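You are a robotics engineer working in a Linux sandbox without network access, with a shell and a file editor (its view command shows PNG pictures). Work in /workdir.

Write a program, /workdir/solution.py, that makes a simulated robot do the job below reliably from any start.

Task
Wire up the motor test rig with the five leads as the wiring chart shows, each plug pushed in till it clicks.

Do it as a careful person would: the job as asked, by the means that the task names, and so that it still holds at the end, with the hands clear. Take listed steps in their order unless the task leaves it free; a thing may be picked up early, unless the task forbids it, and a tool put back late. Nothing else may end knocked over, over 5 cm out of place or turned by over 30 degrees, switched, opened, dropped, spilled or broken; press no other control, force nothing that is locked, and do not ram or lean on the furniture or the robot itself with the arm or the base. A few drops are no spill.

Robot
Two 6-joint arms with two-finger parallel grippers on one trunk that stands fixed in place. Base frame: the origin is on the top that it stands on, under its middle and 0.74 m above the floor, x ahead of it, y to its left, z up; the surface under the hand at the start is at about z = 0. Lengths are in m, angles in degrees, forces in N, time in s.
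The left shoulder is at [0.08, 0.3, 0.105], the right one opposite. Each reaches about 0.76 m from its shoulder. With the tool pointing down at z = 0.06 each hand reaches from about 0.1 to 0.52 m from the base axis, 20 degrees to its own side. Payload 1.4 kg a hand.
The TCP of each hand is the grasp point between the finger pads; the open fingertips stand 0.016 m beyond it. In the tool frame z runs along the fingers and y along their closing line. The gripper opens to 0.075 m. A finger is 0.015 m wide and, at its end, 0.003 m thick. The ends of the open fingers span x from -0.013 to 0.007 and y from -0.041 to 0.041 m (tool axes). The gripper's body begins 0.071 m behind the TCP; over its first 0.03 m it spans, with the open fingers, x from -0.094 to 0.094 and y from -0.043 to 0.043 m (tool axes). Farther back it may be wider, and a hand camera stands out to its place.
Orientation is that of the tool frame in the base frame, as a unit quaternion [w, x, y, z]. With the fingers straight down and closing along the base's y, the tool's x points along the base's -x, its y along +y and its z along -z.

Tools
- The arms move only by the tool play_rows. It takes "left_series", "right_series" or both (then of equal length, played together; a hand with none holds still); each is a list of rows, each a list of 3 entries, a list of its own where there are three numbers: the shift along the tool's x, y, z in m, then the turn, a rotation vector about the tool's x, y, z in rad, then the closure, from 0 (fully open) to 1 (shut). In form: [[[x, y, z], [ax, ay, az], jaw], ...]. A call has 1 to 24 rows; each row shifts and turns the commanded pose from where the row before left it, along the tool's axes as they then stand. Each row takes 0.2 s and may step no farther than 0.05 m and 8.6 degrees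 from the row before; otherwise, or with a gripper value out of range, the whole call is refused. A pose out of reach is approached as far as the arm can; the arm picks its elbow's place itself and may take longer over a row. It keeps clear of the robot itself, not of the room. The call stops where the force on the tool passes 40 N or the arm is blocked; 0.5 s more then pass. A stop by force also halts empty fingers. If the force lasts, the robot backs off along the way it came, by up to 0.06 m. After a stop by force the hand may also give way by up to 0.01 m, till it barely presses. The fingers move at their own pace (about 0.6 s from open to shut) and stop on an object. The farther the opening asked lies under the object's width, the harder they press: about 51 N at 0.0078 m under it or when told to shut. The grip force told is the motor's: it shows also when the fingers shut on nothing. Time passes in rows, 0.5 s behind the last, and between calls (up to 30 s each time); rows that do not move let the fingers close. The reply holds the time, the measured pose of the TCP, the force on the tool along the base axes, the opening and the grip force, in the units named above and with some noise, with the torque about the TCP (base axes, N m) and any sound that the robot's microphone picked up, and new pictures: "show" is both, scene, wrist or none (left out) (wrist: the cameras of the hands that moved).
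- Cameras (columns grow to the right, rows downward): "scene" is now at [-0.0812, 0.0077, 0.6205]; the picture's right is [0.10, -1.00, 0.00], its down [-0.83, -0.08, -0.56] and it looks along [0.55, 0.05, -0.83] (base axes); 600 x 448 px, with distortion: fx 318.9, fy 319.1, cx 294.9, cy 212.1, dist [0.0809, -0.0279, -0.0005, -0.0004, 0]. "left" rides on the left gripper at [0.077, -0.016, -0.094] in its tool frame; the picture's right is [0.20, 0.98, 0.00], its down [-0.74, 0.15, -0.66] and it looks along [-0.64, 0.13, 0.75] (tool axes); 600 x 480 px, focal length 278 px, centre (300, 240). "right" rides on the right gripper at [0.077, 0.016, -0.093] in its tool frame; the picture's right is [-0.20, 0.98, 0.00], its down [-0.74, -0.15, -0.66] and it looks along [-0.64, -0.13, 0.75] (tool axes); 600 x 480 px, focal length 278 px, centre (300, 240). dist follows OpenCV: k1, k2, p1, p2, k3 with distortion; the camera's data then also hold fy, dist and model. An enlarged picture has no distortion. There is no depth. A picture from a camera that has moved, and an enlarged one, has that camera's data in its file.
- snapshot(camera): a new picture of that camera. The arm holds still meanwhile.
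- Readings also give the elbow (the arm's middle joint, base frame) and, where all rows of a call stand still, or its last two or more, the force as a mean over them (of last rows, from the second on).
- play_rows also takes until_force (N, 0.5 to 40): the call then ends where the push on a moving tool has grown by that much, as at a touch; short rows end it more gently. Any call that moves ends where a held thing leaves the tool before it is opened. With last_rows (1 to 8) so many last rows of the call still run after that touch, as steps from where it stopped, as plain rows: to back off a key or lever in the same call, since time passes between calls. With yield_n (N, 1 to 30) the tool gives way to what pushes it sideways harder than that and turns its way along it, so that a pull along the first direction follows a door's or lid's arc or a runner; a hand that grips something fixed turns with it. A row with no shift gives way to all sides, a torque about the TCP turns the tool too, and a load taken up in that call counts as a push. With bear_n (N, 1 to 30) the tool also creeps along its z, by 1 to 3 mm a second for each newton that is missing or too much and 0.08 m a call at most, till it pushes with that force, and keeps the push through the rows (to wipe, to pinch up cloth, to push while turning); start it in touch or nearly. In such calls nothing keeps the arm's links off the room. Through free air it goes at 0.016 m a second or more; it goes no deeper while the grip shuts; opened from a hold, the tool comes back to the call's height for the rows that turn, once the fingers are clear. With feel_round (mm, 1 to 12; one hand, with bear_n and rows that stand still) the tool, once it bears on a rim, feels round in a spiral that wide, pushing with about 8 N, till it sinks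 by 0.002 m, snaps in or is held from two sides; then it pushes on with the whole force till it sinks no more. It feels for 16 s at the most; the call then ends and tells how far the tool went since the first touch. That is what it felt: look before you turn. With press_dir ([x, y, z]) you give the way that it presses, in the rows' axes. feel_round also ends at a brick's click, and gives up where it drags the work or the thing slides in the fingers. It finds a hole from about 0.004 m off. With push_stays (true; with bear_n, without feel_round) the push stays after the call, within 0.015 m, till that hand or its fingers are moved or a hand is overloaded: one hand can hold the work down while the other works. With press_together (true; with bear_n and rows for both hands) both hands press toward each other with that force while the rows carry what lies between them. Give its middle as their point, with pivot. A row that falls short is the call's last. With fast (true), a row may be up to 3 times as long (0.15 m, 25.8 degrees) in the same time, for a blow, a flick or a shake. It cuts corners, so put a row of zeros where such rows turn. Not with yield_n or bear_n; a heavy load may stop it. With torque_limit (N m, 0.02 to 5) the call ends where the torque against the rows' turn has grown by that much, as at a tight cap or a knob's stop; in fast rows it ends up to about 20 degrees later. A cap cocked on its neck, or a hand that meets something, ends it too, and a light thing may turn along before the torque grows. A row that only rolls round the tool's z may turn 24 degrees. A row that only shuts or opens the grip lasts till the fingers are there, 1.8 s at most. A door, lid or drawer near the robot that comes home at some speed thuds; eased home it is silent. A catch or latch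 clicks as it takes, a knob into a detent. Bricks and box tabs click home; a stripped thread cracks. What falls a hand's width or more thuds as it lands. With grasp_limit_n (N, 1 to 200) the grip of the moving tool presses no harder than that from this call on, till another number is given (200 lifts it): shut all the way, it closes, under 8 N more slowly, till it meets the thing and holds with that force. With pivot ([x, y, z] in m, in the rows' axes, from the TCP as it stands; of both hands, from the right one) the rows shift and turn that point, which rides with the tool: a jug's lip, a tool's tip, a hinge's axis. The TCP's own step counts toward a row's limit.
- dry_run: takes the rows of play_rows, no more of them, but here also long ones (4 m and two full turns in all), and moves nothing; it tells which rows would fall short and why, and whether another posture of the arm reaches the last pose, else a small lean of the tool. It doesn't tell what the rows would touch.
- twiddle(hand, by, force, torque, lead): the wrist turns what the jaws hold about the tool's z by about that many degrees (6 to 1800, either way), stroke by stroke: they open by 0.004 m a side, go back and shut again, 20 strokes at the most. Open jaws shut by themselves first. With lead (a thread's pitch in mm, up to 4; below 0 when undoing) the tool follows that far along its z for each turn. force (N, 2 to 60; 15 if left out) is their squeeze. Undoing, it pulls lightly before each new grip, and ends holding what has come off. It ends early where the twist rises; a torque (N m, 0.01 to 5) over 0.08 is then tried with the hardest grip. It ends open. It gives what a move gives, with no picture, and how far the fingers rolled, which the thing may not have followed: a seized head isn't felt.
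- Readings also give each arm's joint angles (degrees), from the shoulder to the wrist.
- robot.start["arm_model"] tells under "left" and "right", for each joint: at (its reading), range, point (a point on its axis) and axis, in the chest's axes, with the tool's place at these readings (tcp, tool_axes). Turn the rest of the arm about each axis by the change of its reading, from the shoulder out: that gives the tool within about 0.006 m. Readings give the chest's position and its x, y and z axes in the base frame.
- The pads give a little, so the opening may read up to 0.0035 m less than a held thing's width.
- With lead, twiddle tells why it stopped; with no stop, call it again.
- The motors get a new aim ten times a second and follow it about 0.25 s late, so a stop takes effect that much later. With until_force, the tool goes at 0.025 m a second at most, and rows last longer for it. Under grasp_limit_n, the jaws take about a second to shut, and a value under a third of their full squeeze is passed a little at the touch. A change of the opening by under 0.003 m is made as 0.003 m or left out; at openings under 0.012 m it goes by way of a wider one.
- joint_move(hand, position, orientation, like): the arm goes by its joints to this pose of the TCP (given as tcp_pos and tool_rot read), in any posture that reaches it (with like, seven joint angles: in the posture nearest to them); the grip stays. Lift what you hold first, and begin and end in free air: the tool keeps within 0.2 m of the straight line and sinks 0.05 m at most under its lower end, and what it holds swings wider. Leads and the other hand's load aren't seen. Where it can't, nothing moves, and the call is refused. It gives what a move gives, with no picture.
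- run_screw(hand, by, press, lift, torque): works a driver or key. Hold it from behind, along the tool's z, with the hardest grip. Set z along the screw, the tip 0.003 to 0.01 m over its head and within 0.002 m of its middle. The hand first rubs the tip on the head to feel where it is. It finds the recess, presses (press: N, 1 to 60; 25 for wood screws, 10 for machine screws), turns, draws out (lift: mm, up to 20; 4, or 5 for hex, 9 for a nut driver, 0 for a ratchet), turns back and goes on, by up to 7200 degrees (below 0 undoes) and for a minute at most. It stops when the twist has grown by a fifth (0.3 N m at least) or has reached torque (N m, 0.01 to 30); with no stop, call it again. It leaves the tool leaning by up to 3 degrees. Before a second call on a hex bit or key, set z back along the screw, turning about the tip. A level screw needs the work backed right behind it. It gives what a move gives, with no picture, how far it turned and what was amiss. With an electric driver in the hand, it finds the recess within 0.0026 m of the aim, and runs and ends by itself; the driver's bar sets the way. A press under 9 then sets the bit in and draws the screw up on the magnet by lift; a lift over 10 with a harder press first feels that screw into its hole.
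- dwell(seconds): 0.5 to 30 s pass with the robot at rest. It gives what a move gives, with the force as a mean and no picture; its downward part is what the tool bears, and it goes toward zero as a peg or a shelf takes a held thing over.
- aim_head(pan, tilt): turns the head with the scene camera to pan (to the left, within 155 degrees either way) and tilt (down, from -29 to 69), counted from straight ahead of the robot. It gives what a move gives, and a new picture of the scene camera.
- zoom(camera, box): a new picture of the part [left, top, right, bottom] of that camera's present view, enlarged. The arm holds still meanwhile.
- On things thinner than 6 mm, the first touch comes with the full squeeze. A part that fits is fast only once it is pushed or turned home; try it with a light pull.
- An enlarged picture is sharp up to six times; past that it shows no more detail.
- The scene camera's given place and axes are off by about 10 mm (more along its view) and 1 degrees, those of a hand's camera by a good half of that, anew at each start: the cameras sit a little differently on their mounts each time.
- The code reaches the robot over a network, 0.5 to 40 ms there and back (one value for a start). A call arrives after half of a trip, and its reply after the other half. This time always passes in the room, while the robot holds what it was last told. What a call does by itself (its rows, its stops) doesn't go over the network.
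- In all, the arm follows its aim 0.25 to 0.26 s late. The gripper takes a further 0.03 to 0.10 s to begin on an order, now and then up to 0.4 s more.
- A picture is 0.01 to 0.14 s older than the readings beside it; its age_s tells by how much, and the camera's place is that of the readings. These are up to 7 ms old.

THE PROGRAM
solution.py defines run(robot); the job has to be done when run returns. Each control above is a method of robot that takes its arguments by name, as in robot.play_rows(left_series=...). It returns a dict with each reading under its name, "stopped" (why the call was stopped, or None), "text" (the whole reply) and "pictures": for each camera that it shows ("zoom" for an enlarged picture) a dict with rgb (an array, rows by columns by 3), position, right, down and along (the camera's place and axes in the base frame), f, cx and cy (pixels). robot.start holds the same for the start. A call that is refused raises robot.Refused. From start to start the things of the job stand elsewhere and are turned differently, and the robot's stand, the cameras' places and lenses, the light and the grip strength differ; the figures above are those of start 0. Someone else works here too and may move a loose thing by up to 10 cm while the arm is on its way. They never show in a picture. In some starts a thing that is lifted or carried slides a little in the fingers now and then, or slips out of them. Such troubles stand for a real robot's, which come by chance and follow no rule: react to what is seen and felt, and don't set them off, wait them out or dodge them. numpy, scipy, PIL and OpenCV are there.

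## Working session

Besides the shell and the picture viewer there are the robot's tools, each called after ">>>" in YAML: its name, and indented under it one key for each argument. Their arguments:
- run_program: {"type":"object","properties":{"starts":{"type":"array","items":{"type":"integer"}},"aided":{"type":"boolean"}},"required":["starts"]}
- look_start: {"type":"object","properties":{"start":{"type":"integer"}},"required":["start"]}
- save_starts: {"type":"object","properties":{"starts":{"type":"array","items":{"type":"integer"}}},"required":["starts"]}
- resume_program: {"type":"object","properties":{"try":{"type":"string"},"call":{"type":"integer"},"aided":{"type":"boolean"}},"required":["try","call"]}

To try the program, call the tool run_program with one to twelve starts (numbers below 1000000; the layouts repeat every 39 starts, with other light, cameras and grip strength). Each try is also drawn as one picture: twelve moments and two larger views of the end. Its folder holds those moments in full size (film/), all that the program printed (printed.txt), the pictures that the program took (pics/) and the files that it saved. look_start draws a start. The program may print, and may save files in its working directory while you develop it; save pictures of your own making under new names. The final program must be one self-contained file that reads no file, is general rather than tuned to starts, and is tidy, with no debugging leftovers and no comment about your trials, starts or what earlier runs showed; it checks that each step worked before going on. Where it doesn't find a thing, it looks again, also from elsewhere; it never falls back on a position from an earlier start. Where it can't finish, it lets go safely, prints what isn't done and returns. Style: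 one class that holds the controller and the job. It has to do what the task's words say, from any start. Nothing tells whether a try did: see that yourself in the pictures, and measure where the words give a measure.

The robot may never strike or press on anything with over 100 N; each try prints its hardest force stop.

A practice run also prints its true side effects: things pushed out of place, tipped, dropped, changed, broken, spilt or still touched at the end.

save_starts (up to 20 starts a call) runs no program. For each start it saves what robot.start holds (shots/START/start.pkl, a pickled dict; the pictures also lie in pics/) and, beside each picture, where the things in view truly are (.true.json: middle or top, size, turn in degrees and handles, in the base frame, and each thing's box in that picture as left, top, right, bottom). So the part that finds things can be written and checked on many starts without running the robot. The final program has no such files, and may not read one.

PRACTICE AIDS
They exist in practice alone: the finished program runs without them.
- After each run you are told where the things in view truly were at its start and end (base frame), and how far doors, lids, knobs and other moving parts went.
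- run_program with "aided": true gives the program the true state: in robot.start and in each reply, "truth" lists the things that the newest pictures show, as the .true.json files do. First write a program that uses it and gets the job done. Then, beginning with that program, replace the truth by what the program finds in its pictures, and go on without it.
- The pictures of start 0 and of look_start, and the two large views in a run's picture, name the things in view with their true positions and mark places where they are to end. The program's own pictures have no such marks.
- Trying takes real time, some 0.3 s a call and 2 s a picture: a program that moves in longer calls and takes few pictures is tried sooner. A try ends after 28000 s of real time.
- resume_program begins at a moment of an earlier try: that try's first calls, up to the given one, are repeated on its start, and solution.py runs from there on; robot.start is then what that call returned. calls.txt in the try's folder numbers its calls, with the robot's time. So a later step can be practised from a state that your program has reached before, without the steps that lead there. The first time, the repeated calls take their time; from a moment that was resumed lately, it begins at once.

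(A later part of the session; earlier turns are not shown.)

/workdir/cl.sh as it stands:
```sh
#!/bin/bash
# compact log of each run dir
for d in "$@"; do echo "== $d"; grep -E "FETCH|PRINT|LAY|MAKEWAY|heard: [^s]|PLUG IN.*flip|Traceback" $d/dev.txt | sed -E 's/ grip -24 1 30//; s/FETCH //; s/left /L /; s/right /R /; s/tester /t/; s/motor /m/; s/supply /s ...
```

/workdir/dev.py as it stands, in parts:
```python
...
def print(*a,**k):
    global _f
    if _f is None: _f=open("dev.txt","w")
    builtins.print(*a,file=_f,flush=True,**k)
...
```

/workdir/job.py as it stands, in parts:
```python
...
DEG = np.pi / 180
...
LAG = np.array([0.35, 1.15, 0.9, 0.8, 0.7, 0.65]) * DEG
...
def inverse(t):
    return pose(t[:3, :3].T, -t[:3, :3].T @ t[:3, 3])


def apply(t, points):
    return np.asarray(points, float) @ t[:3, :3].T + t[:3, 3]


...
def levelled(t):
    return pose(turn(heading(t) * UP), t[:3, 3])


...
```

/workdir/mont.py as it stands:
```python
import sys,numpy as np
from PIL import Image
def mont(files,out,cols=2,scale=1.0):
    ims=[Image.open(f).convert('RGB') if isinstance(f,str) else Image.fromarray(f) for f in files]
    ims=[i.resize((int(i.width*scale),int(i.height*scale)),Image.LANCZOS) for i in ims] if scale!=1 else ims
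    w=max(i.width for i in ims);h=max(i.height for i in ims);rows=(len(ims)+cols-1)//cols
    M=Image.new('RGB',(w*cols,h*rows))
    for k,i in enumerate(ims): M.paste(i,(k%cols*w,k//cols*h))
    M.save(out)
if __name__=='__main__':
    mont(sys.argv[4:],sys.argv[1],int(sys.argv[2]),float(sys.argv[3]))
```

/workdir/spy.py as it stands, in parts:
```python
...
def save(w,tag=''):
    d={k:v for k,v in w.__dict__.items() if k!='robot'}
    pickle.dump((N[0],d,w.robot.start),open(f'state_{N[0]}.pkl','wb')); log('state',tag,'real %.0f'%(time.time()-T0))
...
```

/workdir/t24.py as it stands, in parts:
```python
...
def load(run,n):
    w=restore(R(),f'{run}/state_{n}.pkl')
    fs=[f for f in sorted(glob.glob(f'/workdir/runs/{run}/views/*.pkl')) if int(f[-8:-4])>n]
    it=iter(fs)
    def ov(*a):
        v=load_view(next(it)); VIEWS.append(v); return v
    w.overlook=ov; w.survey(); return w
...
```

```bash
cd /workdir; ./cl.sh runs/054_start97 runs/054_start106; grep -E "inspect|heard|SURVEY" runs/054_start97/dev.txt | cut -c1-160; cat runs/054_start97/printed.txt | tail -30 | cut -c1-300
```

```text
== runs/054_start97
WAY| 30 R w(-84,-73,-23) mS|>(-112,-48,-30)|WAY| 49 L w(-72,-13,-23) tS|>(-104,-16,-18)|WAY| 67 L o(-40,31,7) tC|>(-72,32,-6)| 85 R b(-69,-164,-14) mA| 117 R b(-49,-104,22) tA| 148 R w(-112,-45,-9) mS| 187 R w(-106,-4,60) tS| 240 L o(-66,35,-2) tC| 272 R o(-51,84,31) mC|flip| 315 R r(-76,-281,31) mB| 355 R r(-50,-332,-31) tB|flip| 364 !red plug is not seen between the fingers|>(-56,-288,-25)| 377 R r(-54,-288,-26) tB|flip| 416 L y(-94,156,-22) sO| 455 L y(-98,73,-50) tP|
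== runs/054_start106
WAY| 30 L w(-71,-36,21 EDGE) tS|>(-56,-56,0 EDGE)|WAY| 48 L o(-56,5,-8) tC|>(-88,8,-24)| 68 R b(-50,-171,-29) mA| 100 R b(-48,-246,-18) tA|flip| 139 R w(-73,-96,-31) mS| 149 !R arm was stopped: stopped in row 6 (right hand): the held| 160 L w(-71,-99,-37) mS| 166 !hand does not get down the white plug| 176 L w(-60,-69,-2) grip -13 1 30 tS|>(-120,-48,-33)| 197 L w(-150,-78,-62) mS| 230 R w(-114,-48,92) tS| 239 !white plug is not seen between the fingers|>(-40,-80,23)| 252 R w(-46,-67,62) tS| 266 !white plug sits too far back in the fingers|>(-32,-112,13)| 280 L w(-34,-96,40) tS| 337 L o(-91,5,-27) tC| 346 !fingers did not close on the orange plug| 347 !L arm was stopped: stopped in row 1 (left hand): the force| 356 R r(-118,-251,-30) mB| 391 R r(-137,-322,-68) tB|flip| 426 R o(-75,20,-20) tC| 460 R o(-49,63,24) mC|flip| 491 L y(-97,159,-26) sO| 500 !fingers did not close on the yellow plug| 502 !L arm was stopped: out of reach| 503 !L arm was stopped: out of reach| 504 !L arm was stopped: out of reach| 517 L y(-96,158,-28) sO| 518 !L arm was stopped: out of reach| 520 !L arm was stopped: out of reach|
  29 SURVEY seated 0 b(-57,-113,-14°)0.0(-69,-164,-14°)0.0 w(-70,-12,-16°)0.0(-84,-73,-23°)0.0 o(-47,82,8°)0.0(-40,31,7°)0.0 r(-76,-281,31°)0.0(-51,-326,30°)0.0
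  48 SURVEY seated 0 b(-57,-113,-14°)0.0(-69,-164,-14°)0.0 w(-72,-13,-23°)0.0(-113,-45,-27°)0.0 o(-47,82,8°)0.0(-40,31,7°)0.0 r(-76,-281,31°)0.0(-51,-326,30°)0.
  66 SURVEY seated 0 b(-57,-113,-14°)0.0(-69,-164,-14°)0.0 w(-106,-19,-23°)0.2(-111,-47,-17°)0.0 o(-47,82,8°)0.0(-40,31,7°)0.0 r(-76,-281,31°)0.0(-51,-326,30°)0
  84 SURVEY seated 0 b(-57,-113,-14°)0.0(-69,-164,-14°)0.0 w(-113,-15,-15°)0.0(-112,-45,-9°)0.0 o(-50,80,-3°)0.0(-66,35,-2°)0.0 r(-76,-281,31°)0.0(-51,-326,30°)
 108    # ['heard: snap']
 115 SURVEY seated 1 b(-49,-104,22°)0.0 w(-113,-15,-15°)0.0(-112,-45,-9°)0.0 o(-50,80,-3°)0.0(-66,35,-2°)0.0 r(-76,-281,31°)0.0(-51,-326,30°)0.0 y(-94,156,-22°)
 140    # ['heard: snap']
 147 SURVEY seated 2 w(-114,-15,-15°)0.0(-112,-45,-9°)0.5 o(-50,80,-3°)0.0(-66,35,-2°)0.0 r(-76,-281,31°)0.0(-51,-326,30°)0.0 y(-94,156,-22°)0.0(-113,107,-22°)0
 179    # ['heard: snap']
 186 SURVEY seated 3 w(-106,-4,60°)0.0 o(-50,80,-3°)0.0(-66,35,-2°)0.0 r(-76,-281,31°)0.0(-51,-326,30°)0.0 y(-94,156,-22°)0.0(-113,107,-22°)0.6
 232    # ['heard: snap']
 239 SURVEY seated 4 o(-50,80,-3°)0.0(-66,35,-2°)0.0 r(-76,-281,31°)0.0(-51,-326,30°)0.0 y(-94,156,-22°)0.0(-113,107,-22°)0.6
 263    # ['heard: snap']
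 270 SURVEY seated 5 o(-51,84,31°)0.0 r(-76,-281,31°)0.0(-51,-326,30°)0.0 y(-94,156,-22°)0.0(-113,107,-22°)0.0
 307    # ['heard: snap']
 314 SURVEY seated 6 r(-76,-281,31°)0.0(-51,-326,30°)0.0 y(-94,156,-22°)0.0(-113,107,-22°)0.0
 346    # ['heard: snap']
 353 SURVEY seated 7 r(-50,-332,-31°)0.0 y(-94,156,-22°)0.0(-113,107,-22°)0.0
 375 SURVEY seated 7 r(-54,-288,-26°)0.0 y(-94,156,-22°)0.0(-113,107,-22°)0.0
 408    # ['heard: snap']
 415 SURVEY seated 8 y(-94,156,-22°)0.0(-113,107,-22°)0.0
 447    # ['heard: snap']
 454 SURVEY seated 9 y(-98,73,-50°)0.0
 478    # ['heard: snap']
 486   inspect supply OUTPUT 0.0
 487   inspect tester POWER -1.3
 488   inspect tester A -0.4
 489   inspect tester B 0.8
 490   inspect tester C 0.5
 491   inspect tester SENSOR -0.9
 492   inspect motor SENSOR -1.1
 493   inspect motor A 0.7
 494   inspect motor B 0.3
 495   inspect motor C -0.3
 495 SURVEY seated 10 
seated 10 calls 495 setbacks 1
```

```bash
cd /workdir; python3 mont.py m.png 4 0.55 runs/054_start97/dbg/*_top.jpg
```

```text
(no output)
```

View /workdir/m.png

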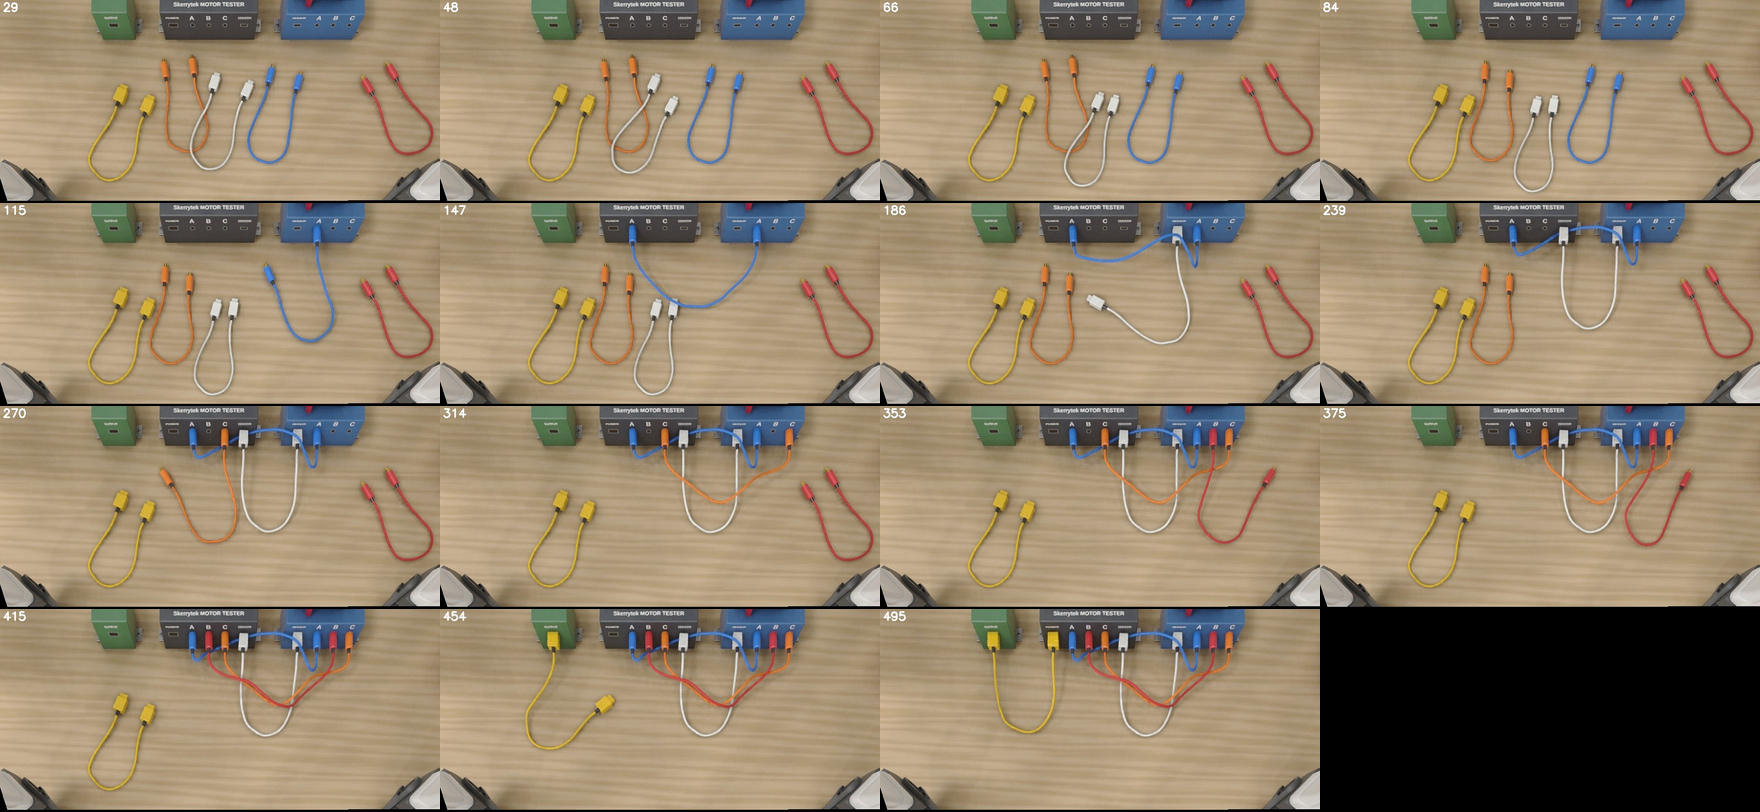

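```bash
cd /workdir; python3 - <<'E'
import pickle,numpy as np
from PIL import Image
ims=[pickle.load(open(f'runs/054_start97/views/{n:04d}.pkl','rb'))['rgb'] for n in (490,491,492) if __import__('os').path.exists(f'runs/054_start97/views/{n:04d}.pkl')]
Image.fromarray(np.hstack(ims)).save('m.png')
E
sed -n '/ 187 FETCH/,/ 239 SURVEY/p' runs/054_start97/dev.txt | grep -vE "  go |rig " | cut -c1-170 | head -60
```

```text
 187 FETCH right white (-106,-4,60°) grip -24 1 30 to tester SENSOR
 189     plug white 0.97 [288.4   9.4   2.1][-1.   2.5 60.3] in grip [  1.9   1.9 -58.4][1.5 1.2 0.2]
 189    sight off [ 0.4 -2.4  0.5 -1.4  0.9 -0.4]
 191     plug white 0.93 [287.2  10.1   1.8][-0.5  2.4 60.2] in grip [  3.1   3.  -12.8][-0.3 -0.4 -0.2]
 193     plug white 0.91 [286.2  11.9   2.1][-0.9  2.  60.2] in grip [4.3 2.6 0.5][-0.8 -1.  -0. ]
 195 PLUG IN right tester SENSOR 
 195 state  real 279
 196     plug white 0.75 [292.3  11.7  55.3][-0.9  2.8 58.7] in grip [ 5.2 -0.6  0.1][-0.7  0.  -1.3]
 198    tip tester SENSOR [-46.66, 0.47, 15.35] [0.3 1.2 1. ] F [ 0.4  0.7 -0.3]
 198    offset right [-7.7  3.2 -3.4] [-2.  -1.1  0.7]
 200    tip tester SENSOR [-16.48, -3.1, 0.04] [-0.4 -1.  -0.7] F [-1.8 -1.2 -0.7]
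 201     plug white 0.88 [369.6 -46.3  32.9][-1.1 -1.4  0.4] in grip [ 4.8 -0.4  0.2][ 0.2 -0.1 -0.9]
 203    tip tester SENSOR [-7.64, -0.28, -0.5] [ 0.2 -0.3  0. ] F [-2.5 -1.  -0.3]
 205    tip tester SENSOR [-1.47, 1.0, 1.57] [-0.5  0.3 -0.1] F [-2.9 -0.3  0.4]
 205   TOUCH [0.0, 0.0, 0.5] [-0.07, 0.87, 1.15] deeper 1.5
 207    tip tester SENSOR [1.12, 0.49, 1.22] [-0.4  0.1 -0.4] F [-10.8  -0.9   0.9]
 209    tip tester SENSOR [3.18, 0.14, 1.4] [-0.1  0.4 -0.3] F [-13.7  -2.2  -1.8]
 211    tip tester SENSOR [5.09, -0.22, 1.19] [-0.   1.1 -0.4] F [-12.6  -1.2  -1.3]
 213    tip tester SENSOR [5.25, -0.39, 1.26] [-0.1  1.2 -0.3] F [-14.1   0.3  -3.2]
 215    tip tester SENSOR [5.19, -0.2, 1.15] [ 0.   1.5 -0.3] F [-14.9  -1.7   1.6]
 215 PUSH tester SENSOR False F [-14.9  -1.7   1.6]
 218    tip tester SENSOR [-11.76, -1.03, 2.93] [ 0.9 -0.9  0.2] F [-0.5 -0.1  0. ]
 219     plug white 0.89 [372.6 -44.2  36.3][-1.1 -1.2  1.1] in grip [ 4.7 -0.4  0.3][-0.2 -0.4 -0.8]
 221    tip tester SENSOR [-7.06, -0.53, 0.38] [ 0.  -0.4  0. ] F [-1.5  0.   0.3]
 223    tip tester SENSOR [0.57, 0.88, 0.98] [-0.3 -0.1 -0.1] F [-3.5 -1.1 -1.1]
 223   TOUCH [0.0, 0.0, 1.5] [0.03, 0.93, 1.15] deeper 0.9
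 225    tip tester SENSOR [1.11, 0.13, 1.86] [-0.6  0.1 -0.3] F [-10.9  -1.8  -1.1]
 227    tip tester SENSOR [2.71, -0.14, 1.94] [-0.5  1.  -0.5] F [-12.6  -0.5  -1.6]
 229    tip tester SENSOR [3.92, -0.2, 2.02] [-0.3  1.3 -0.3] F [-12.6  -1.   -1.3]
 231    tip tester SENSOR [4.47, -0.02, 1.93] [-0.1  1.9 -0.1] F [-14.2  -1.   -1.8]
 232    # ['heard: snap']
 232 PUSH tester SENSOR True F [-13.6   0.5  -0.9]
 236 state  real 336
 239 SURVEY seated 4 o(-50,80,-3°)0.0(-66,35,-2°)0.0 r(-76,-281,31°)0.0(-51,-326,30°)0.0 y(-94,156,-22°)0.0(-113,107,-22°)0.6
```

View /workdir/m.png

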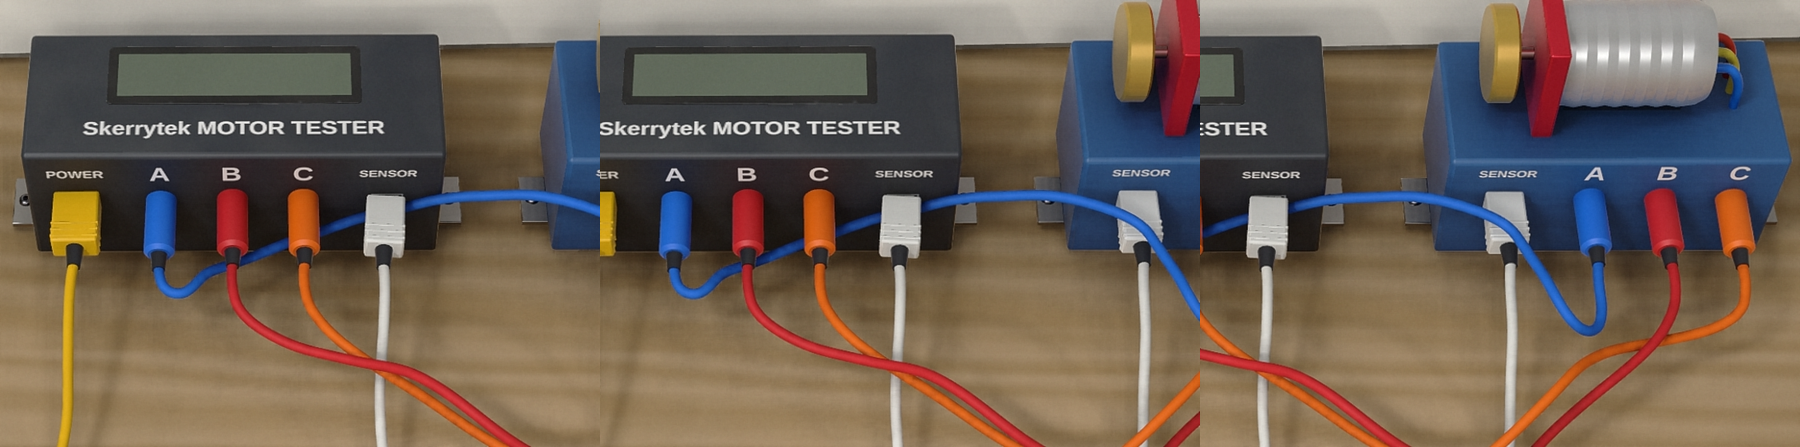

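```bash
cd /workdir; cat > t32.py <<'E'
import glob,pickle,re,sys,numpy as np
from job import *
for d in sorted(sum((glob.glob(f'runs/{p}_*') for p in sys.argv[1:]),[])):
    out=[]
    for l in open(d+'/dev.txt'):
        m=re.match(r'\s*(\d+) PLUG IN (\w+) (.*)',l)
        if not m: continue
        n,st,_=pickle.load(open(f'{d}/state_{m[1]}.pkl','rb'))
        arm=[a for a in st['arms'] if a.name==m[2]][0]; end=arm.held.end
        for o in st['leads']:
            if o is end.lead or o.trace is None or not len(o.trace): continue
            p=apply(inverse(levelled(end.plug)),o.trace)
            k=(abs(p[:,1])<0.008)&(p[:,0]>-0.075)&(p[:,0]<0.025)
            if k.sum()>2: out.append(f'{n}:{end.lead.colour[0]}({end.plug[0,3]*1e3:.0f})<{o.colour[0]}[{p[k,0].min()*1e3:.0f},{p[k,0].max()*1e3:.0f}]')
    print(d[5:],' '.join(out))
E
python3 t32.py 050 051 054
```

```text
050_start101 127:w(-56)<b[-69,-65] 244:o(-28)<y[-75,-67]
050_start72 91:b(-70)<w[-63,25] 122:w(-36)<b[-75,-70] 202:o(-83)<b[15,23]
050_start73 169:w(-117)<b[-3,6] 202:w(-34)<b[-66,-51]
050_start74 201:o(-79)<b[3,22]
050_start75 119:w(-49)<b[-75,-74]
050_start76 98:b(-59)<w[6,21] 129:w(-53)<b[-73,-69] 215:o(-93)<b[22,24]
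050_start77 70:b(-43)<w[-61,-51] 101:w(-51)<b[17,25] 132:w(-117)<o[6,13] 242:o(-80)<b[3,17]
050_start78 256:o(-76)<b[10,24]
050_start79 74:b(-37)<w[-73,-69]
050_start89 235:w(-78)<b[-51,-47] 235:w(-78)<o[-75,-52] 368:o(-103)<b[3,11]
050_start90 211:w(-75)<b[-63,-51] 242:o(-105)<b[7,24]
050_start96 145:w(-44)<b[-75,-69] 176:w(-56)<b[-75,-70] 215:o(-110)<b[8,15] 403:y(-100)<b[12,19]
051_start80 148:w(-119)<b[2,11]
051_start81 232:o(-83)<b[17,24]
051_start82 113:b(-37)<w[-75,-47] 144:w(-48)<b[-74,-73] 234:o(-91)<b[-3,5]
051_start83 113:b(-65)<r[-75,24] 197:w(-90)<b[19,25] 230:w(-40)<b[-74,-66]
051_start84 191:o(-70)<b[5,16]
051_start85 121:w(-55)<b[-65,-59] 152:w(-49)<b[-75,-72]
051_start86 208:w(-123)<b[8,15] 247:w(-66)<b[-67,-57] 286:o(-80)<b[-74,-25]
051_start87 142:b(-92)<w[-70,-64] 173:o(-89)<b[9,24]
051_start88 195:o(-81)<b[5,25]
051_start91 283:b(-90)<w[-57,-54]
051_start92 219:o(-100)<w[-2,23]
051_start93 58:b(-138)<w[-74,-70] 103:b(-157)<w[-70,-65] 248:r(-97)<w[-52,-46] 248:r(-97)<b[-2,1] 278:r(-42)<w[-67,-63] 278:r(-42)<b[-61,-12] 309:o(-92)<b[8,21]
054_start100 
054_start102 88:b(-105)<w[7,22] 253:o(-43)<y[-75,-64]
054_start106 238:w(-114)<b[-54,-14] 260:w(-46)<b[-74,-71] 290:w(-34)<b[-62,-58] 436:o(-75)<b[22,24]
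054_start107 170:w(-129)<b[2,14] 221:w(-98)<b[-50,23]
054_start126 266:o(-89)<b[9,24]
054_start130 263:w(-73)<b[-73,-54] 302:o(-82)<b[12,25]
054_start131 106:b(-125)<w[9,25] 137:w(-127)<b[12,25]
054_start94 88:b(-60)<w[6,23] 121:w(-54)<b[-70,-65] 154:w(-67)<b[-73,-61]
054_start95 143:w(-125)<b[1,6]
054_start97 156:w(-112)<b[-6,-0]
054_start98 177:w(-66)<b[-57,-48]
054_start99 225:o(-84)<b[11,24]
```

```bash
cd /workdir; cat > t33.py <<'E'
import glob,pickle,re,sys,numpy as np
from job import *
for d in sorted(sum((glob.glob(f'runs/{p}_*') for p in sys.argv[1:]),[])):
    f=max(glob.glob(d+'/state_*.pkl'),key=lambda f:int(re.findall(r'\d+',f)[-1]))
    n,st,_=pickle.load(open(f,'rb'))
    print(d[5:],' '.join(f'{l.colour[0]}{l.trace[:,0].min()*1e3:.0f}' for l in st['leads'] if len(l.trace)),end=' | ')
E
python3 t33.py 050 051 054
```

```text
050_start101 w-296 b-126 o-88 r-116 y-174 | 050_start72 w-160 b-124 o-64 r-114 y-182 | 050_start73 w-330 b-106 o-66 r-114 y-182 | 050_start74 w-330 b-110 o-96 r-114 y-180 | 050_start75 w-232 b-124 o-70 r-114 y-170 | 050_start76 w-160 b-124 o-88 r-114 y-182 | 050_start77 w-330 b-126 o-114 r-110 y-178 | 050_start78 w-160 b-124 o-104 r-108 y-180 | 050_start79 w-160 b-126 o-66 r-114 y-178 | 050_start89 w-160 b-102 o-118 r-112 y-174 | 050_start90 w-160 b-124 o-76 r-114 y-182 | 050_start96 w-294 b-124 o-72 r-114 y-182 | 051_start80 w-160 b-58 o-116 r-84 y-180 | 051_start81 w-328 b-126 o-78 r-114 y-174 | 051_start82 w-160 b-110 o-64 r-112 y-186 | 051_start83 w-300 b-120 o-98 r-110 y-180 | 051_start84 w-330 b-90 o-100 r-114 y-188 | 051_start85 w-330 b-124 o-88 r-114 y-172 | 051_start86 w-330 b-126 o-68 r-114 y-186 | 051_start87 w-300 b-124 o-74 r-114 y-186 | 051_start88 w-324 b-126 o-70 r-112 y-182 | 051_start91 w-148 b-124 o-98 r-120 y-186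 | 051_start92 w-120 b-126 o-110 r-116 y-178 | 051_start93 w-330 b-80 o-102 r-126 y-180 | 054_start100 b-122 w-160 o-106 r-112 y-184 | 054_start102 b-124 w-326 o-98 r-116 y-184 | 054_start106 b-66 w-330 o-108 r-104 y-186 | 054_start107 b-76 w-160 o-98 r-114 y-182 | 054_start126 b-126 w-160 o-66 r-116 y-180 | 054_start130 b-126 w-330 o-94 r-112 y-186 | 054_start131 b-126 w-282 o-74 r-114 y-166 | 054_start94 b-124 w-328 o-66 r-114 y-166 | 054_start95 b-62 w-288 o-100 r-114 y-184 | 054_start97 b-60 w-232 o-108 r-114 y-186 | 054_start98 b-96 w-160 o-94 r-116 y-186 | 054_start99 b-124 w-160 o-106 r-114 y-174 | 
```

```bash
cd /workdir; awk '$1>=337 && $1<=356' runs/054_start106/dev.txt | grep -v "rig " | cut -c1-330 | head -40; awk '$1>=491 && $1<=556' runs/054_start106/dev.txt | grep -v "rig " | cut -c1-330 | head -90
```

```text
 337 FETCH left orange (-91,5,-27°) grip -24 1 30 to tester C
 338   go left [278.4  86.5  77.1] miss [-3.  11.4 -4.2  3.1  1.5  0.5] F [0.6 0.6 0.6] w 26.7
 339     plug orange 0.92 [303.4  80.2   7. ][  5.    0.6 -31.9] in grip [ 10.   -8.5 -52.3][-1.9 -1.6 -0.2]
 339    sight off [ 0.7  3.   1.5 -3.6  3.6  0.2]
 340   go left [281.5  93.9  32.6] miss [-2.9  9.2 -3.   2.7  0.8  0.1] F [-0.2  0.6  0.7] w 26.7
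 341     plug orange 0.92 [302.1  77.9   4.6][  0.    0.3 -31.7] in grip [  8.7 -10.3 -11.7][-1.8 -2.3  0.2]
 342   go left [280.   91.5  16.1] miss [-4.9 13.8  1.3  3.4  1.6 -0.2] F [-2.   2.5 11.3] w 23.9
 343     plug orange 0.92 [303.5  76.6   4.1][ -0.   -0.2 -31.9] in grip [ 14.6 -10.    0.9][-2.1 -3.6  0. ]
 344   go left [281.5  90.4  13.9] miss [-6.5 14.8  3.4  3.9  1.8 -0.1] F [-3.5  4.4 13.9] w 23.9
 345     plug orange 0.91 [303.9  76.3   3.7][ -0.   -0.1 -31.9] in grip [14.9 -9.9  0.8][-2.3 -3.4  0.1]
 346 PRINT the fingers did not close on the orange plug
 347    # ['stopped in row 1 (left hand): the force on the tool passed its limit at 40 N (the readings are from after the stop); the commanded pose is now the measured one']
 347 PRINT the left arm was stopped: stopped in row 1 (left hand): the force on the tool passed its limit at 40 N (the readings are from after the stop); the commanded pose is now the measured one
 348   go left [270. 470. 200.] miss [-9.6 -9.9  9.5  0.2  3.2 -0.8] F [-1.3 -1.4 -1.1] w 15.2
 349 state  real 542
 355 CLOSER orange ['(-54,55,-23°)', '(-75,20,-20°)']
 355 SURVEY seated 4 o(-54,55,-23°)0.0(-75,20,-20°)0.0 r(-118,-251,-30°)0.0(-144,-296,-30°)0.0 y(-97,159,-26°)0.0(-120,112,-26°)1.0
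 355   plan roy
 356 FETCH right red (-118,-251,-30°) grip -24 1 30 to motor B
 491 FETCH left yellow (-97,159,-26°) grip -24 1 30 to supply OUTPUT
 492   go left [271.7 240.1  77.1] miss [-8.3  3.2  4.5  0.5  0.5 -0.1] F [0.5 0.4 0.8] w 31.0
 493     plug yellow 0.97 [296.  236.1   4.2][  4.6   2.2 -30.7] in grip [  6.2   3.9 -65.9][-0.5  2.1  0.8]
 493    sight off [-1.3  5.  -1.6  1.1  2.4  0.9]
 494   go left [274.1 249.1  31.1] miss [-8.1  2.2 -2.2  0.9  2.2 -0.3] F [ 0.1 -0.3  1.7] w 31.0
 495     plug yellow 0.99 [293.5 231.9   2. ][  3.7   1.5 -31.1] in grip [ 10.   -2.9 -11.7][ 4.1 -2.9 -0.2]
 496   go left [271.6 245.1  14.5] miss [-11.5   3.3   2.1   1.4   3.2  -0.4] F [-3.4  4.3 11. ] w 31.0
 497     plug yellow 1.00 [293.7 228.9   2.1][  3.8   1.2 -31.4] in grip [14.6  0.3  1.1][ 4.3 -3.7 -0. ]
 498   go left [271.8 242.3  13.1] miss [-11.8   5.8   3.4   1.8   2.8   0.1] F [-3.8  3.1 13.5] w 31.0
 499     plug yellow 0.99 [293.5 228.9   2.3][  4.1   1.4 -31.3] in grip [14.4  0.3  1. ][ 4.1 -3.1 -0.1]
 500 PRINT the fingers did not close on the yellow plug
 502    # ["left hand out of reach, approached as far as the arm can: row 1 (row 1: the arm would meet the robot's body; short by 0.012 m and 2.0 degrees)"]
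 502 PRINT the left arm was stopped: out of reach
 503    # ["left hand out of reach, approached as far as the arm can: row 1 (row 1: the arm would meet the robot's body; short by 0.034 m and 0.0 degrees)"]
 503 PRINT the left arm was stopped: out of reach
 504    # ["left hand out of reach, approached as far as the arm can: row 1 (row 1: the arm would meet the robot's body; short by 0.034 m and 0.0 degrees)"]
 504 PRINT the left arm was stopped: out of reach
 504 state  real 754
 515 CLOSER yellow ['(-96,158,-28°)', '(-121,112,-26°)']
 515 SURVEY seated 8 y(-96,158,-28°)0.0(-121,112,-26°)0.0
 515   plan y
 517 FETCH left yellow (-96,158,-28°) grip -24 1 30 to supply OUTPUT
 518    # ["left hand out of reach, approached as far as the arm can: row 1 (row 1: the arm would meet the robot's body; short by 0.033 m and 2.0 degrees)"]
 518 PRINT the left arm was stopped: out of reach
 520    # ["left hand out of reach, approached as far as the arm can: row 1 (row 1: the arm would meet the robot's body; short by 0.019 m and 2.0 degrees)"]
 520 PRINT the left arm was stopped: out of reach
 521    # ["left hand out of reach, approached as far as the arm can: row 1 (row 1: the arm would meet the robot's body; short by 0.032 m and 0.0 degrees)"]
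 521 PRINT the left arm was stopped: out of reach
 522    # ["left hand out of reach, approached as far as the arm can: row 1 (row 1: the arm would meet the robot's body; short by 0.032 m and 0.0 degrees)"]
 522 PRINT the left arm was stopped: out of reach
 522 state  real 764
 532 CLOSER yellow ['(-121,111,-27°)']
 532 SURVEY seated 8 y(-121,111,-27°)0.0
 532   plan y
 534   go right [280.1 -32.9 125.2] miss [ 2.9 -5.  -1.1 -1.2 -0.6 -0.4] F [-1.5 -2.4 -0.8] w 23.6
 536   go right [ 270. -470.  200.] miss [ 1.4  0.5  1.8  0.3 -0.5  0.2] F [-0.8  1.6 -0.8] w 23.6
 538   go left [282.5 149.6 129.8] miss [-5.6  8.3 10.   3.1  1.4 -0.7] F [-1.4  1.6 -0.9] w 44.0
 540   go left [270. 470. 200.] miss [-5.8 -7.1  6.5 -1.   1.7 -0.3] F [-0.6 -1.6 -1.5] w 44.0
 543 FETCH left yellow (-121,111,-27°) grip -24 1 15 to tester POWER
 544   go left [252.3 190.5  79.4] miss [-8.2  7.2  1.3  1.5  1.6 -0.4] F [0.4 1.1 1. ] w 31.0
 545     plug yellow 0.94 [273.9 186.1   5.8][  2.6   1.7 -32.1] in grip [ 24.5  -0.8 -51.7][ -3.  -13.9   0.4]
 545    sight off [ 0.5  2.7 -2.3  0.7  3.1  0.1]
 546   go left [256.1 197.3  32.3] miss [-7.6  5.4 -1.3  1.4  1.4 -0.5] F [-0.2 -0.8  0.9] w 31.0
 547     plug yellow 1.00 [272.1 184.1   4.8][  2.6   1.6 -32. ] in grip [10.8 -3.5 -3.3][  2.  -16.9   0.5]
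 548   go left [254.3 195.3  17.2] miss [-8.1  4.7  0.   1.3  1.8 -0.7] F [1.1 0.6 3.9] w 31.0
 549     plug yellow 0.98 [271.6 181.6   4.8][  2.8   1.4 -32.3] in grip [ 7.9 -2.2  9.9][  2.4 -17.3   0.5]
 551    # ['stopped in row 7 (left hand): the held thing left the tool; the commanded pose is now the measured one']
 551 PRINT the left arm was stopped: stopped in row 7 (left hand): the held thing left the tool; the commanded pose is now the measured one
 553   go left [228.2 208.1 110.2] miss [-9.7  9.8  3.9  1.9  1.1 -0.6] F [-0.2  0.6 -1.3] w 13.0
 554   go left [270. 470. 200.] miss [-3.5 -3.5 -1.2 -0.7  1.3 -0.6] F [-1.4 -1.5 -1.6] w 13.0
 555 state  real 789
```

```bash
cd /workdir; grep -E "go left|left hand|PRINT|FETCH left" runs/054_start106/dev.txt | cut -c1-140 | awk '$1<=348' | head -90; sed -n 340,352p runs/054_start106/calls.txt | cut -c1-250
```

```text
   2   go left [250. 270. 130.] miss [-1.7  1.2  0.7  0.1 -0.5  0.2] F [ 1.3 -0.6  1. ] w 75.0
   4   go left [238. 235. 130.] miss [-0.2  0.4  0.   0.1  0.4  0.1] F [ 0.7 -0.3  0.8] w 75.0
   6   go left [270. 470. 200.] miss [ 2.7  0.9 -1.  -0.4  0.5 -0.4] F [-0.6 -1.6 -1.3] w 75.0
  21   go left [309.7 100.7 105.8] miss [-3.5  3.7 -7.2  0.5  0.9  0. ] F [-1.   1.1 -0.6] w 75.0
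  23   go left [270. 470. 200.] miss [-0.7 -1.  -2.3 -0.1  0.5 -0.1] F [-1.3 -1.3 -2.3] w 75.0
  30 FETCH left white (-71,-36,21° EDGE) grip -24 1 30 to tester SENSOR
  31   go left [296.4  26.9  73.3] miss [ 0.4 -1.5  3.  -1.   0.4 -0. ] F [0.5 0.2 1.5] w 27.6
  33   go left [293.5  29.2  34.3] miss [ 1.8 -2.2  0.1 -0.4 -0.3  0.1] F [-0.8 -0.4  0.7] w 27.6
  35   go left [294.6  26.6  18.5] miss [ 0.6 -2.8  1.9 -0.6 -0.  -0.2] F [-0.9  0.6  2.3] w 27.6
  38   go left [295.2  23.9  75.1] miss [ 0.4  0.9 -2.9  0.5  0.2  0.1] F [ 0.1  0.5 -1. ] w 9.0
  41   go left [308.2  22.1  25.7] miss [ 0.6 -1.8 -0.8  0.4  0.3  0.6] F [-0.4  0.8  1.5] w 9.0
  43   go left [301.6  19.4  60.6] miss [-0.6 -1.6  1.5 -0.4 -0.4  0.2] F [ 0.1  1.  -1.9] w 22.0
  44   go left [270. 470. 200.] miss [ 0.7 -0.9 -0.7 -0.7 -0.  -0.2] F [-1.1 -0.4 -1.8] w 22.0
  48 FETCH left orange (-56,5,-8°) grip -24 1 30 to tester C
  49   go left [308.   77.2  77.3] miss [ 0.7 -2.7  2.5 -0.8  0.3 -0.3] F [-0.6  0.   1. ] w 25.1
  51   go left [313.4  85.7  32.3] miss [ 0.   0.3 -0.9  0.1  0.3 -0.3] F [ 0.7 -0.3  0.9] w 25.1
  53   go left [310.9  82.7  16. ] miss [-0.5  2.3  2.   0.8  0.4 -0.1] F [-1.1  0.9  6. ] w 25.1
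  55   go left [309.4  80.   14.3] miss [0.3 4.2 3.6 1.  0.2 0.1] F [-1.6  2.1  6.7] w 25.1
  58   go left [303.3  81.4  72.2] miss [-0.3  0.  -1.8  0.   0.4  0.1] F [ 0.3  0.  -1.8] w 10.5
  61   go left [278.7  87.3  19.7] miss [ 1.9  1.4  1.  -0.   0.   1. ] F [ 0.6 -0.3  0.4] w 10.5
  63   go left [272.6  88.8  54.4] miss [-0.9 -0.9  1.3 -0.4  0.1 -0.3] F [ 0.8  0.4 -0.9] w 23.6
  64   go left [270. 470. 200.] miss [ 0.8 -0.8 -2.3 -0.4  0.3 -0.3] F [-0.3 -1.6 -1.3] w 23.6
 149 PRINT the right arm was stopped: stopped in row 6 (right hand): the held thing left the tool; the commanded pose is now the measured on
 160 FETCH left white (-71,-99,-37°) grip -24 1 30 to motor SENSOR
 161   go left [299.1 -14.9  77.3] miss [ 4.   3.7 -1.8  0.4 -0.5  0.9] F [-1.1 -1.4  2. ] w 27.6
 163   go left [308.7  -7.6  33.4] miss [ 6.7  4.6  1.1  0.1 -0.4  0.2] F [-0.6 -1.   1.5] w 27.6
 165   go left [306.1  -8.4  16.6] miss [ 8.   3.6 11.   0.6 -1.2  0.4] F [-2.1  2.6 11. ] w 27.6
 166 PRINT the hand does not get down to the white plug
 168   go left [304.9  -9.4  63.2] miss [ 5.4  2.7 -4.2  0.8 -0.3  0.5] F [-0.2 -0.2 -0.8] w 40.6
 169   go left [270. 470. 200.] miss [ 0.   0.5  0.8  0.3 -0.4  0.2] F [ 0.2 -2.1 -0.3] w 40.6
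 176 FETCH left white (-60,-69,-2°) grip -13 1 30 to tester SENSOR
 177   go left [315.3   0.8  77.1] miss [ 2.2  0.3 -1.1 -0.3  0.2 -0.1] F [-0.3  0.1  0.6] w 27.6
 179   go left [319.8   8.2  33.7] miss [ 3.2  3.6 -0.6  0.4 -0.2  0.5] F [-0.4  0.   1. ] w 27.6
 181   go left [317.3   6.   18. ] miss [ 3.1  0.3  1.6  0.2 -0.   0.1] F [-1.  -0.1  4. ] w 27.6
 184   go left [317.8   6.6  74.6] miss [ 0.1  3.3 -2.2  0.6  0.3 -0.2] F [-0.6  0.9 -2. ] w 13.9
 187   go left [257.9  28.4  20.3] miss [ 4.3  3.9 -0.3  0.7 -0.3  0.7] F [-0.3 -0.3  0.8] w 13.9
 189   go left [253.8  32.1  54.3] miss [ 2.1  1.3  0.1 -0.2 -0.1  0.2] F [ 0.1  0.  -1.1] w 26.7
 190   go left [270. 470. 200.] miss [-0.5  0.7  2.1  0.2 -0.3  0.1] F [ 0.3 -1.2 -1.1] w 26.7
 197 FETCH left white (-150,-78,-62°) grip -24 1 30 to motor SENSOR
 198   go left [228.2  13.6  78.1] miss [ 2.9  3.1 -2.   1.  -0.3  1.1] F [0.9 0.5 0.9] w 26.7
 200   go left [240.   17.4  33.2] miss [ 3.4  2.1 -1.1  0.6 -0.3  0.3] F [-0.7 -0.2  0.8] w 26.7
 202   go left [238.6  17.7  17.1] miss [ 2.  -2.1  1.9 -0.1 -0.3 -0. ] F [-0.8 -0.6  2.3] w 26.7
 204   go left [236.6  15.4  14.5] miss [ 4.  -0.3  3.8 -0.2 -0.3  0.4] F [0.7 0.7 3.5] w 26.7
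 207   go left [240.9  14.5  73.2] miss [ 1.5  0.5 -1.   0.2 -0.1  0.1] F [-0.2  0.2  0. ] w 13.9
 209   go left [318.1 -83.2  63.4] miss [ 0.3  2.1  3.9  0.1  0.4 -0.9] F [-0.6 -0.2  0.6] w 13.9
 211   go left [344.5 -81.8  51. ] miss [ 1.1  1.  -0.4 -0.1  0.   0.4] F [-2.2  2.1 -0.9] w 13.6
 214   go left [355.8 -81.8  49.9] miss [-0.5  0.   0.3 -0.1 -0.1  0.1] F [-1.2  2.6 -0.3] w 13.6
 225   go left [360.7 -81.   88.5] miss [-0.9 -0.7 -2.4  0.5 -0.   0.3] F [ 0.4 -0.7 -1.2] w 26.7
 226   go left [270. 470. 200.] miss [ 0.7 -1.8 10.3  1.8 -2.3  0.1] F [ 0.2 -0.5 -0.6] w 26.7
 239 PRINT the white plug is not seen between the fingers
 266 PRINT the white plug sits too far back in the fingers
 280 FETCH left white (-34,-96,40°) grip -24 1 30 to tester SENSOR
 281   go left [339.8 -42.6  77.2] miss [-0.2  3.1 -2.4  0.   0.6  0.5] F [ 0.2 -0.4  0.5] w 26.7
 283   go left [332.7 -40.6  34.9] miss [ 0.8  2.7 -3.9  1.2 -0.   0.4] F [ 0.6 -4.6  0.5] w 26.7
 285   go left [333.2 -45.3  20.6] miss [ 1.9  2.   1.4  0.4 -0.3  0.2] F [ 1.1 -0.9  0.7] w 26.7
 287   go left [334.6 -44.4  16.9] miss [ 0.6  1.   4.9  0.1  0.2 -0.4] F [-0.2 -0.5  2.8] w 26.7
 290   go left [309.5 -40.2  75.3] miss [ 0.4 -0.8 -6.3  0.7  0.2  0.5] F [ 1.1 -1.3 -2.1] w 13.9
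 292   go left [314.9   7.   65.9] miss [  7.6 -14.    0.5  -2.8  -1.    0.1] F [ 0.7 -2.9  0. ] w 13.9
 294   go left [344.3  11.4  50.8] miss [ 2.  -8.5  4.1 -2.  -0.9 -0.3] F [-1.4  0.  -2.1] w 13.9
 297   go left [356.9  12.1  48.4] miss [ 1.5 -5.8  3.1 -1.4 -0.6 -0.2] F [-1.6 -0.4 -1.1] w 13.9
 302   go left [345.2  14.   48.7] miss [ 1.7 -8.3  0.2 -1.9  0.2 -0.5] F [-1.  -1.1 -1. ] w 13.9
 305   go left [353.   11.9  49.7] miss [-1.1 -4.8  0.  -1.2  0.2 -0.7] F [-1.  -1.6 -0.5] w 13.9
 310   go left [345.1  15.6  47.8] miss [ 1.2 -6.6  2.1 -1.6 -0.5  0.1] F [-0.8 -2.  -0.7] w 13.9
 313   go left [356.3  14.1  47.4] miss [ 0.6 -3.   1.3 -0.7 -0.6 -0.1] F [-1.6 -2.  -0.5] w 13.9
 318   go left [344.8  16.2  48.4] miss [ 2.7 -5.3  0.6 -1.8 -0.5 -0.1] F [ 0.  -2.8 -0.3] w 13.9
 321   go left [354.7  14.8  48.3] miss [ 1.1 -2.6  1.  -0.5 -0.2 -0.1] F [-1.8 -2.8 -0.8] w 13.9
 332   go left [361.4  11.5  85.4] miss [-1.5 -5.9 -3.7 -0.9 -0.2 -0.2] F [ 0.7 -5.7 -4. ] w 26.4
 333   go left [270. 470. 200.] miss [-16.9  -8.   -5.3  -1.8   3.6  -0. ] F [-0.9 -1.9 -1.4] w 26.7
 337 FETCH left orange (-91,5,-27°) grip -24 1 30 to tester C
 338   go left [278.4  86.5  77.1] miss [-3.  11.4 -4.2  3.1  1.5  0.5] F [0.6 0.6 0.6] w 26.7
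 340   go left [281.5  93.9  32.6] miss [-2.9  9.2 -3.   2.7  0.8  0.1] F [-0.2  0.6  0.7] w 26.7
 342   go left [280.   91.5  16.1] miss [-4.9 13.8  1.3  3.4  1.6 -0.2] F [-2.   2.5 11.3] w 23.9
 344   go left [281.5  90.4  13.9] miss [-6.5 14.8  3.4  3.9  1.8 -0.1] F [-3.5  4.4 13.9] w 23.9
 346 PRINT the fingers did not close on the orange plug
 347    # ['stopped in row 1 (left hand): the force on the tool passed its limit at 40 N (the readings are from after the stop); the command
 347 PRINT the left arm was stopped: stopped in row 1 (left hand): the force on the tool passed its limit at 40 N (the readings are from aft
 348   go left [270. 470. 200.] miss [-9.6 -9.9  9.5  0.2  3.2 -0.8] F [-1.3 -1.4 -1.1] w 15.2
340 391.6 s play_rows
341 391.6 s zoom
342 393.7 s play_rows
343 393.7 s zoom
344 395.1 s play_rows
345 395.1 s zoom
346 396.5 s play_rows
347 397.2 s play_rows
348 401.2 s play_rows
349 401.9 s joint_move
350 401.9 s zoom
351 402.0 s zoom
352 402.0 s zoom
```

```bash
cd /workdir; cat > t34.py <<'E'
import glob,pickle,re,sys,numpy as np
from job import *
np.set_printoptions(precision=2,suppress=True,linewidth=200)
H=[];Fr=[]
for d in sorted(sum((glob.glob(f'runs/{p}_*') for p in sys.argv[1:]),[])):
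    for f in sorted(glob.glob(d+'/state_*.pkl'),key=lambda f:int(re.findall(r'\d+',f)[-1])):
        n,st,_=pickle.load(open(f,'rb'))
        held=[a for a in st['arms'] if a.held]
        for a in held: H.append(np.r_[a.sag/DEG,a.lag/LAG])
        if not held:
            for a in st['arms']:
                Fr.append(np.r_[a.sag/DEG,a.lag/LAG])
for A in (H,Fr):
    A=np.array(A); print(len(A)); print(np.percentile(A,[0,1,10,50,90,99,100],axis=0))
E
python3 t34.py 051 054
for f in 279 290 333 349 487; do ls runs/054_start106/state_$f.pkl 2>/dev/null; done; ls runs/054_start106/state_* | sed 's/.*state_//' | sort -n | tr '\n' ' '
```

```text
251
[[-0.54 -1.22 -1.04 -1.77 -0.43 -0.9   0.48  0.43  0.48  0.64  0.57  0.5 ]
 [-0.45 -0.83 -0.71 -1.46 -0.31 -0.71  0.53  0.5   0.7   0.67  0.65  0.54]
 [-0.23 -0.48 -0.43 -0.4  -0.11 -0.24  0.74  0.62  0.83  0.81  0.82  0.66]
 [-0.04 -0.17 -0.13 -0.07  0.05 -0.03  1.05  0.78  0.98  0.99  0.98  0.88]
 [ 0.12  0.12  0.23  0.21  0.2   0.15  1.37  0.94  1.11  1.19  1.21  1.07]
 [ 0.25  0.36  0.98  0.73  0.44  0.32  1.67  1.12  1.22  1.3   1.45  1.21]
 [ 0.46  0.47  1.15  0.82  0.75  0.37  1.8   1.18  1.38  1.39  1.8   1.52]]
684
[[-0.68 -1.09 -0.91 -1.8  -0.51 -0.94  0.48  0.48  0.51  0.57  0.57  0.5 ]
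 [-0.45 -0.72 -0.72 -1.19 -0.36 -0.73  0.53  0.54  0.56  0.62  0.69  0.54]
 [-0.21 -0.48 -0.47 -0.35 -0.11 -0.22  0.79  0.65  0.7   0.8   0.81  0.65]
 [-0.04 -0.21 -0.12 -0.04  0.04 -0.02  1.09  0.77  0.93  0.96  0.99  0.88]
 [ 0.12  0.28  0.2   0.23  0.2   0.13  1.38  0.93  1.06  1.15  1.2   1.07]
 [ 0.22  0.78  0.9   2.74  0.88  0.28  1.64  1.08  1.29  1.48  1.8   1.26]
 [ 0.46  1.27  1.32  3.64  0.88  0.37  1.8   1.12  1.39  1.8   1.8   1.52]]
runs/054_start106/state_290.pkl
runs/054_start106/state_333.pkl
runs/054_start106/state_349.pkl
runs/054_start106/state_487.pkl
26.pkl 44.pkl 64.pkl 76.pkl 95.pkl 108.pkl 135.pkl 153.pkl 169.pkl 190.pkl 207.pkl 226.pkl 238.pkl 246.pkl 260.pkl 274.pkl 290.pkl 333.pkl 349.pkl 364.pkl 383.pkl 399.pkl 419.pkl 436.pkl 455.pkl 468.pkl 487.pkl 504.pkl 522.pkl 555.pkl 578.pkl 595.pkl 626.pkl 640.pkl 691.pkl 
```

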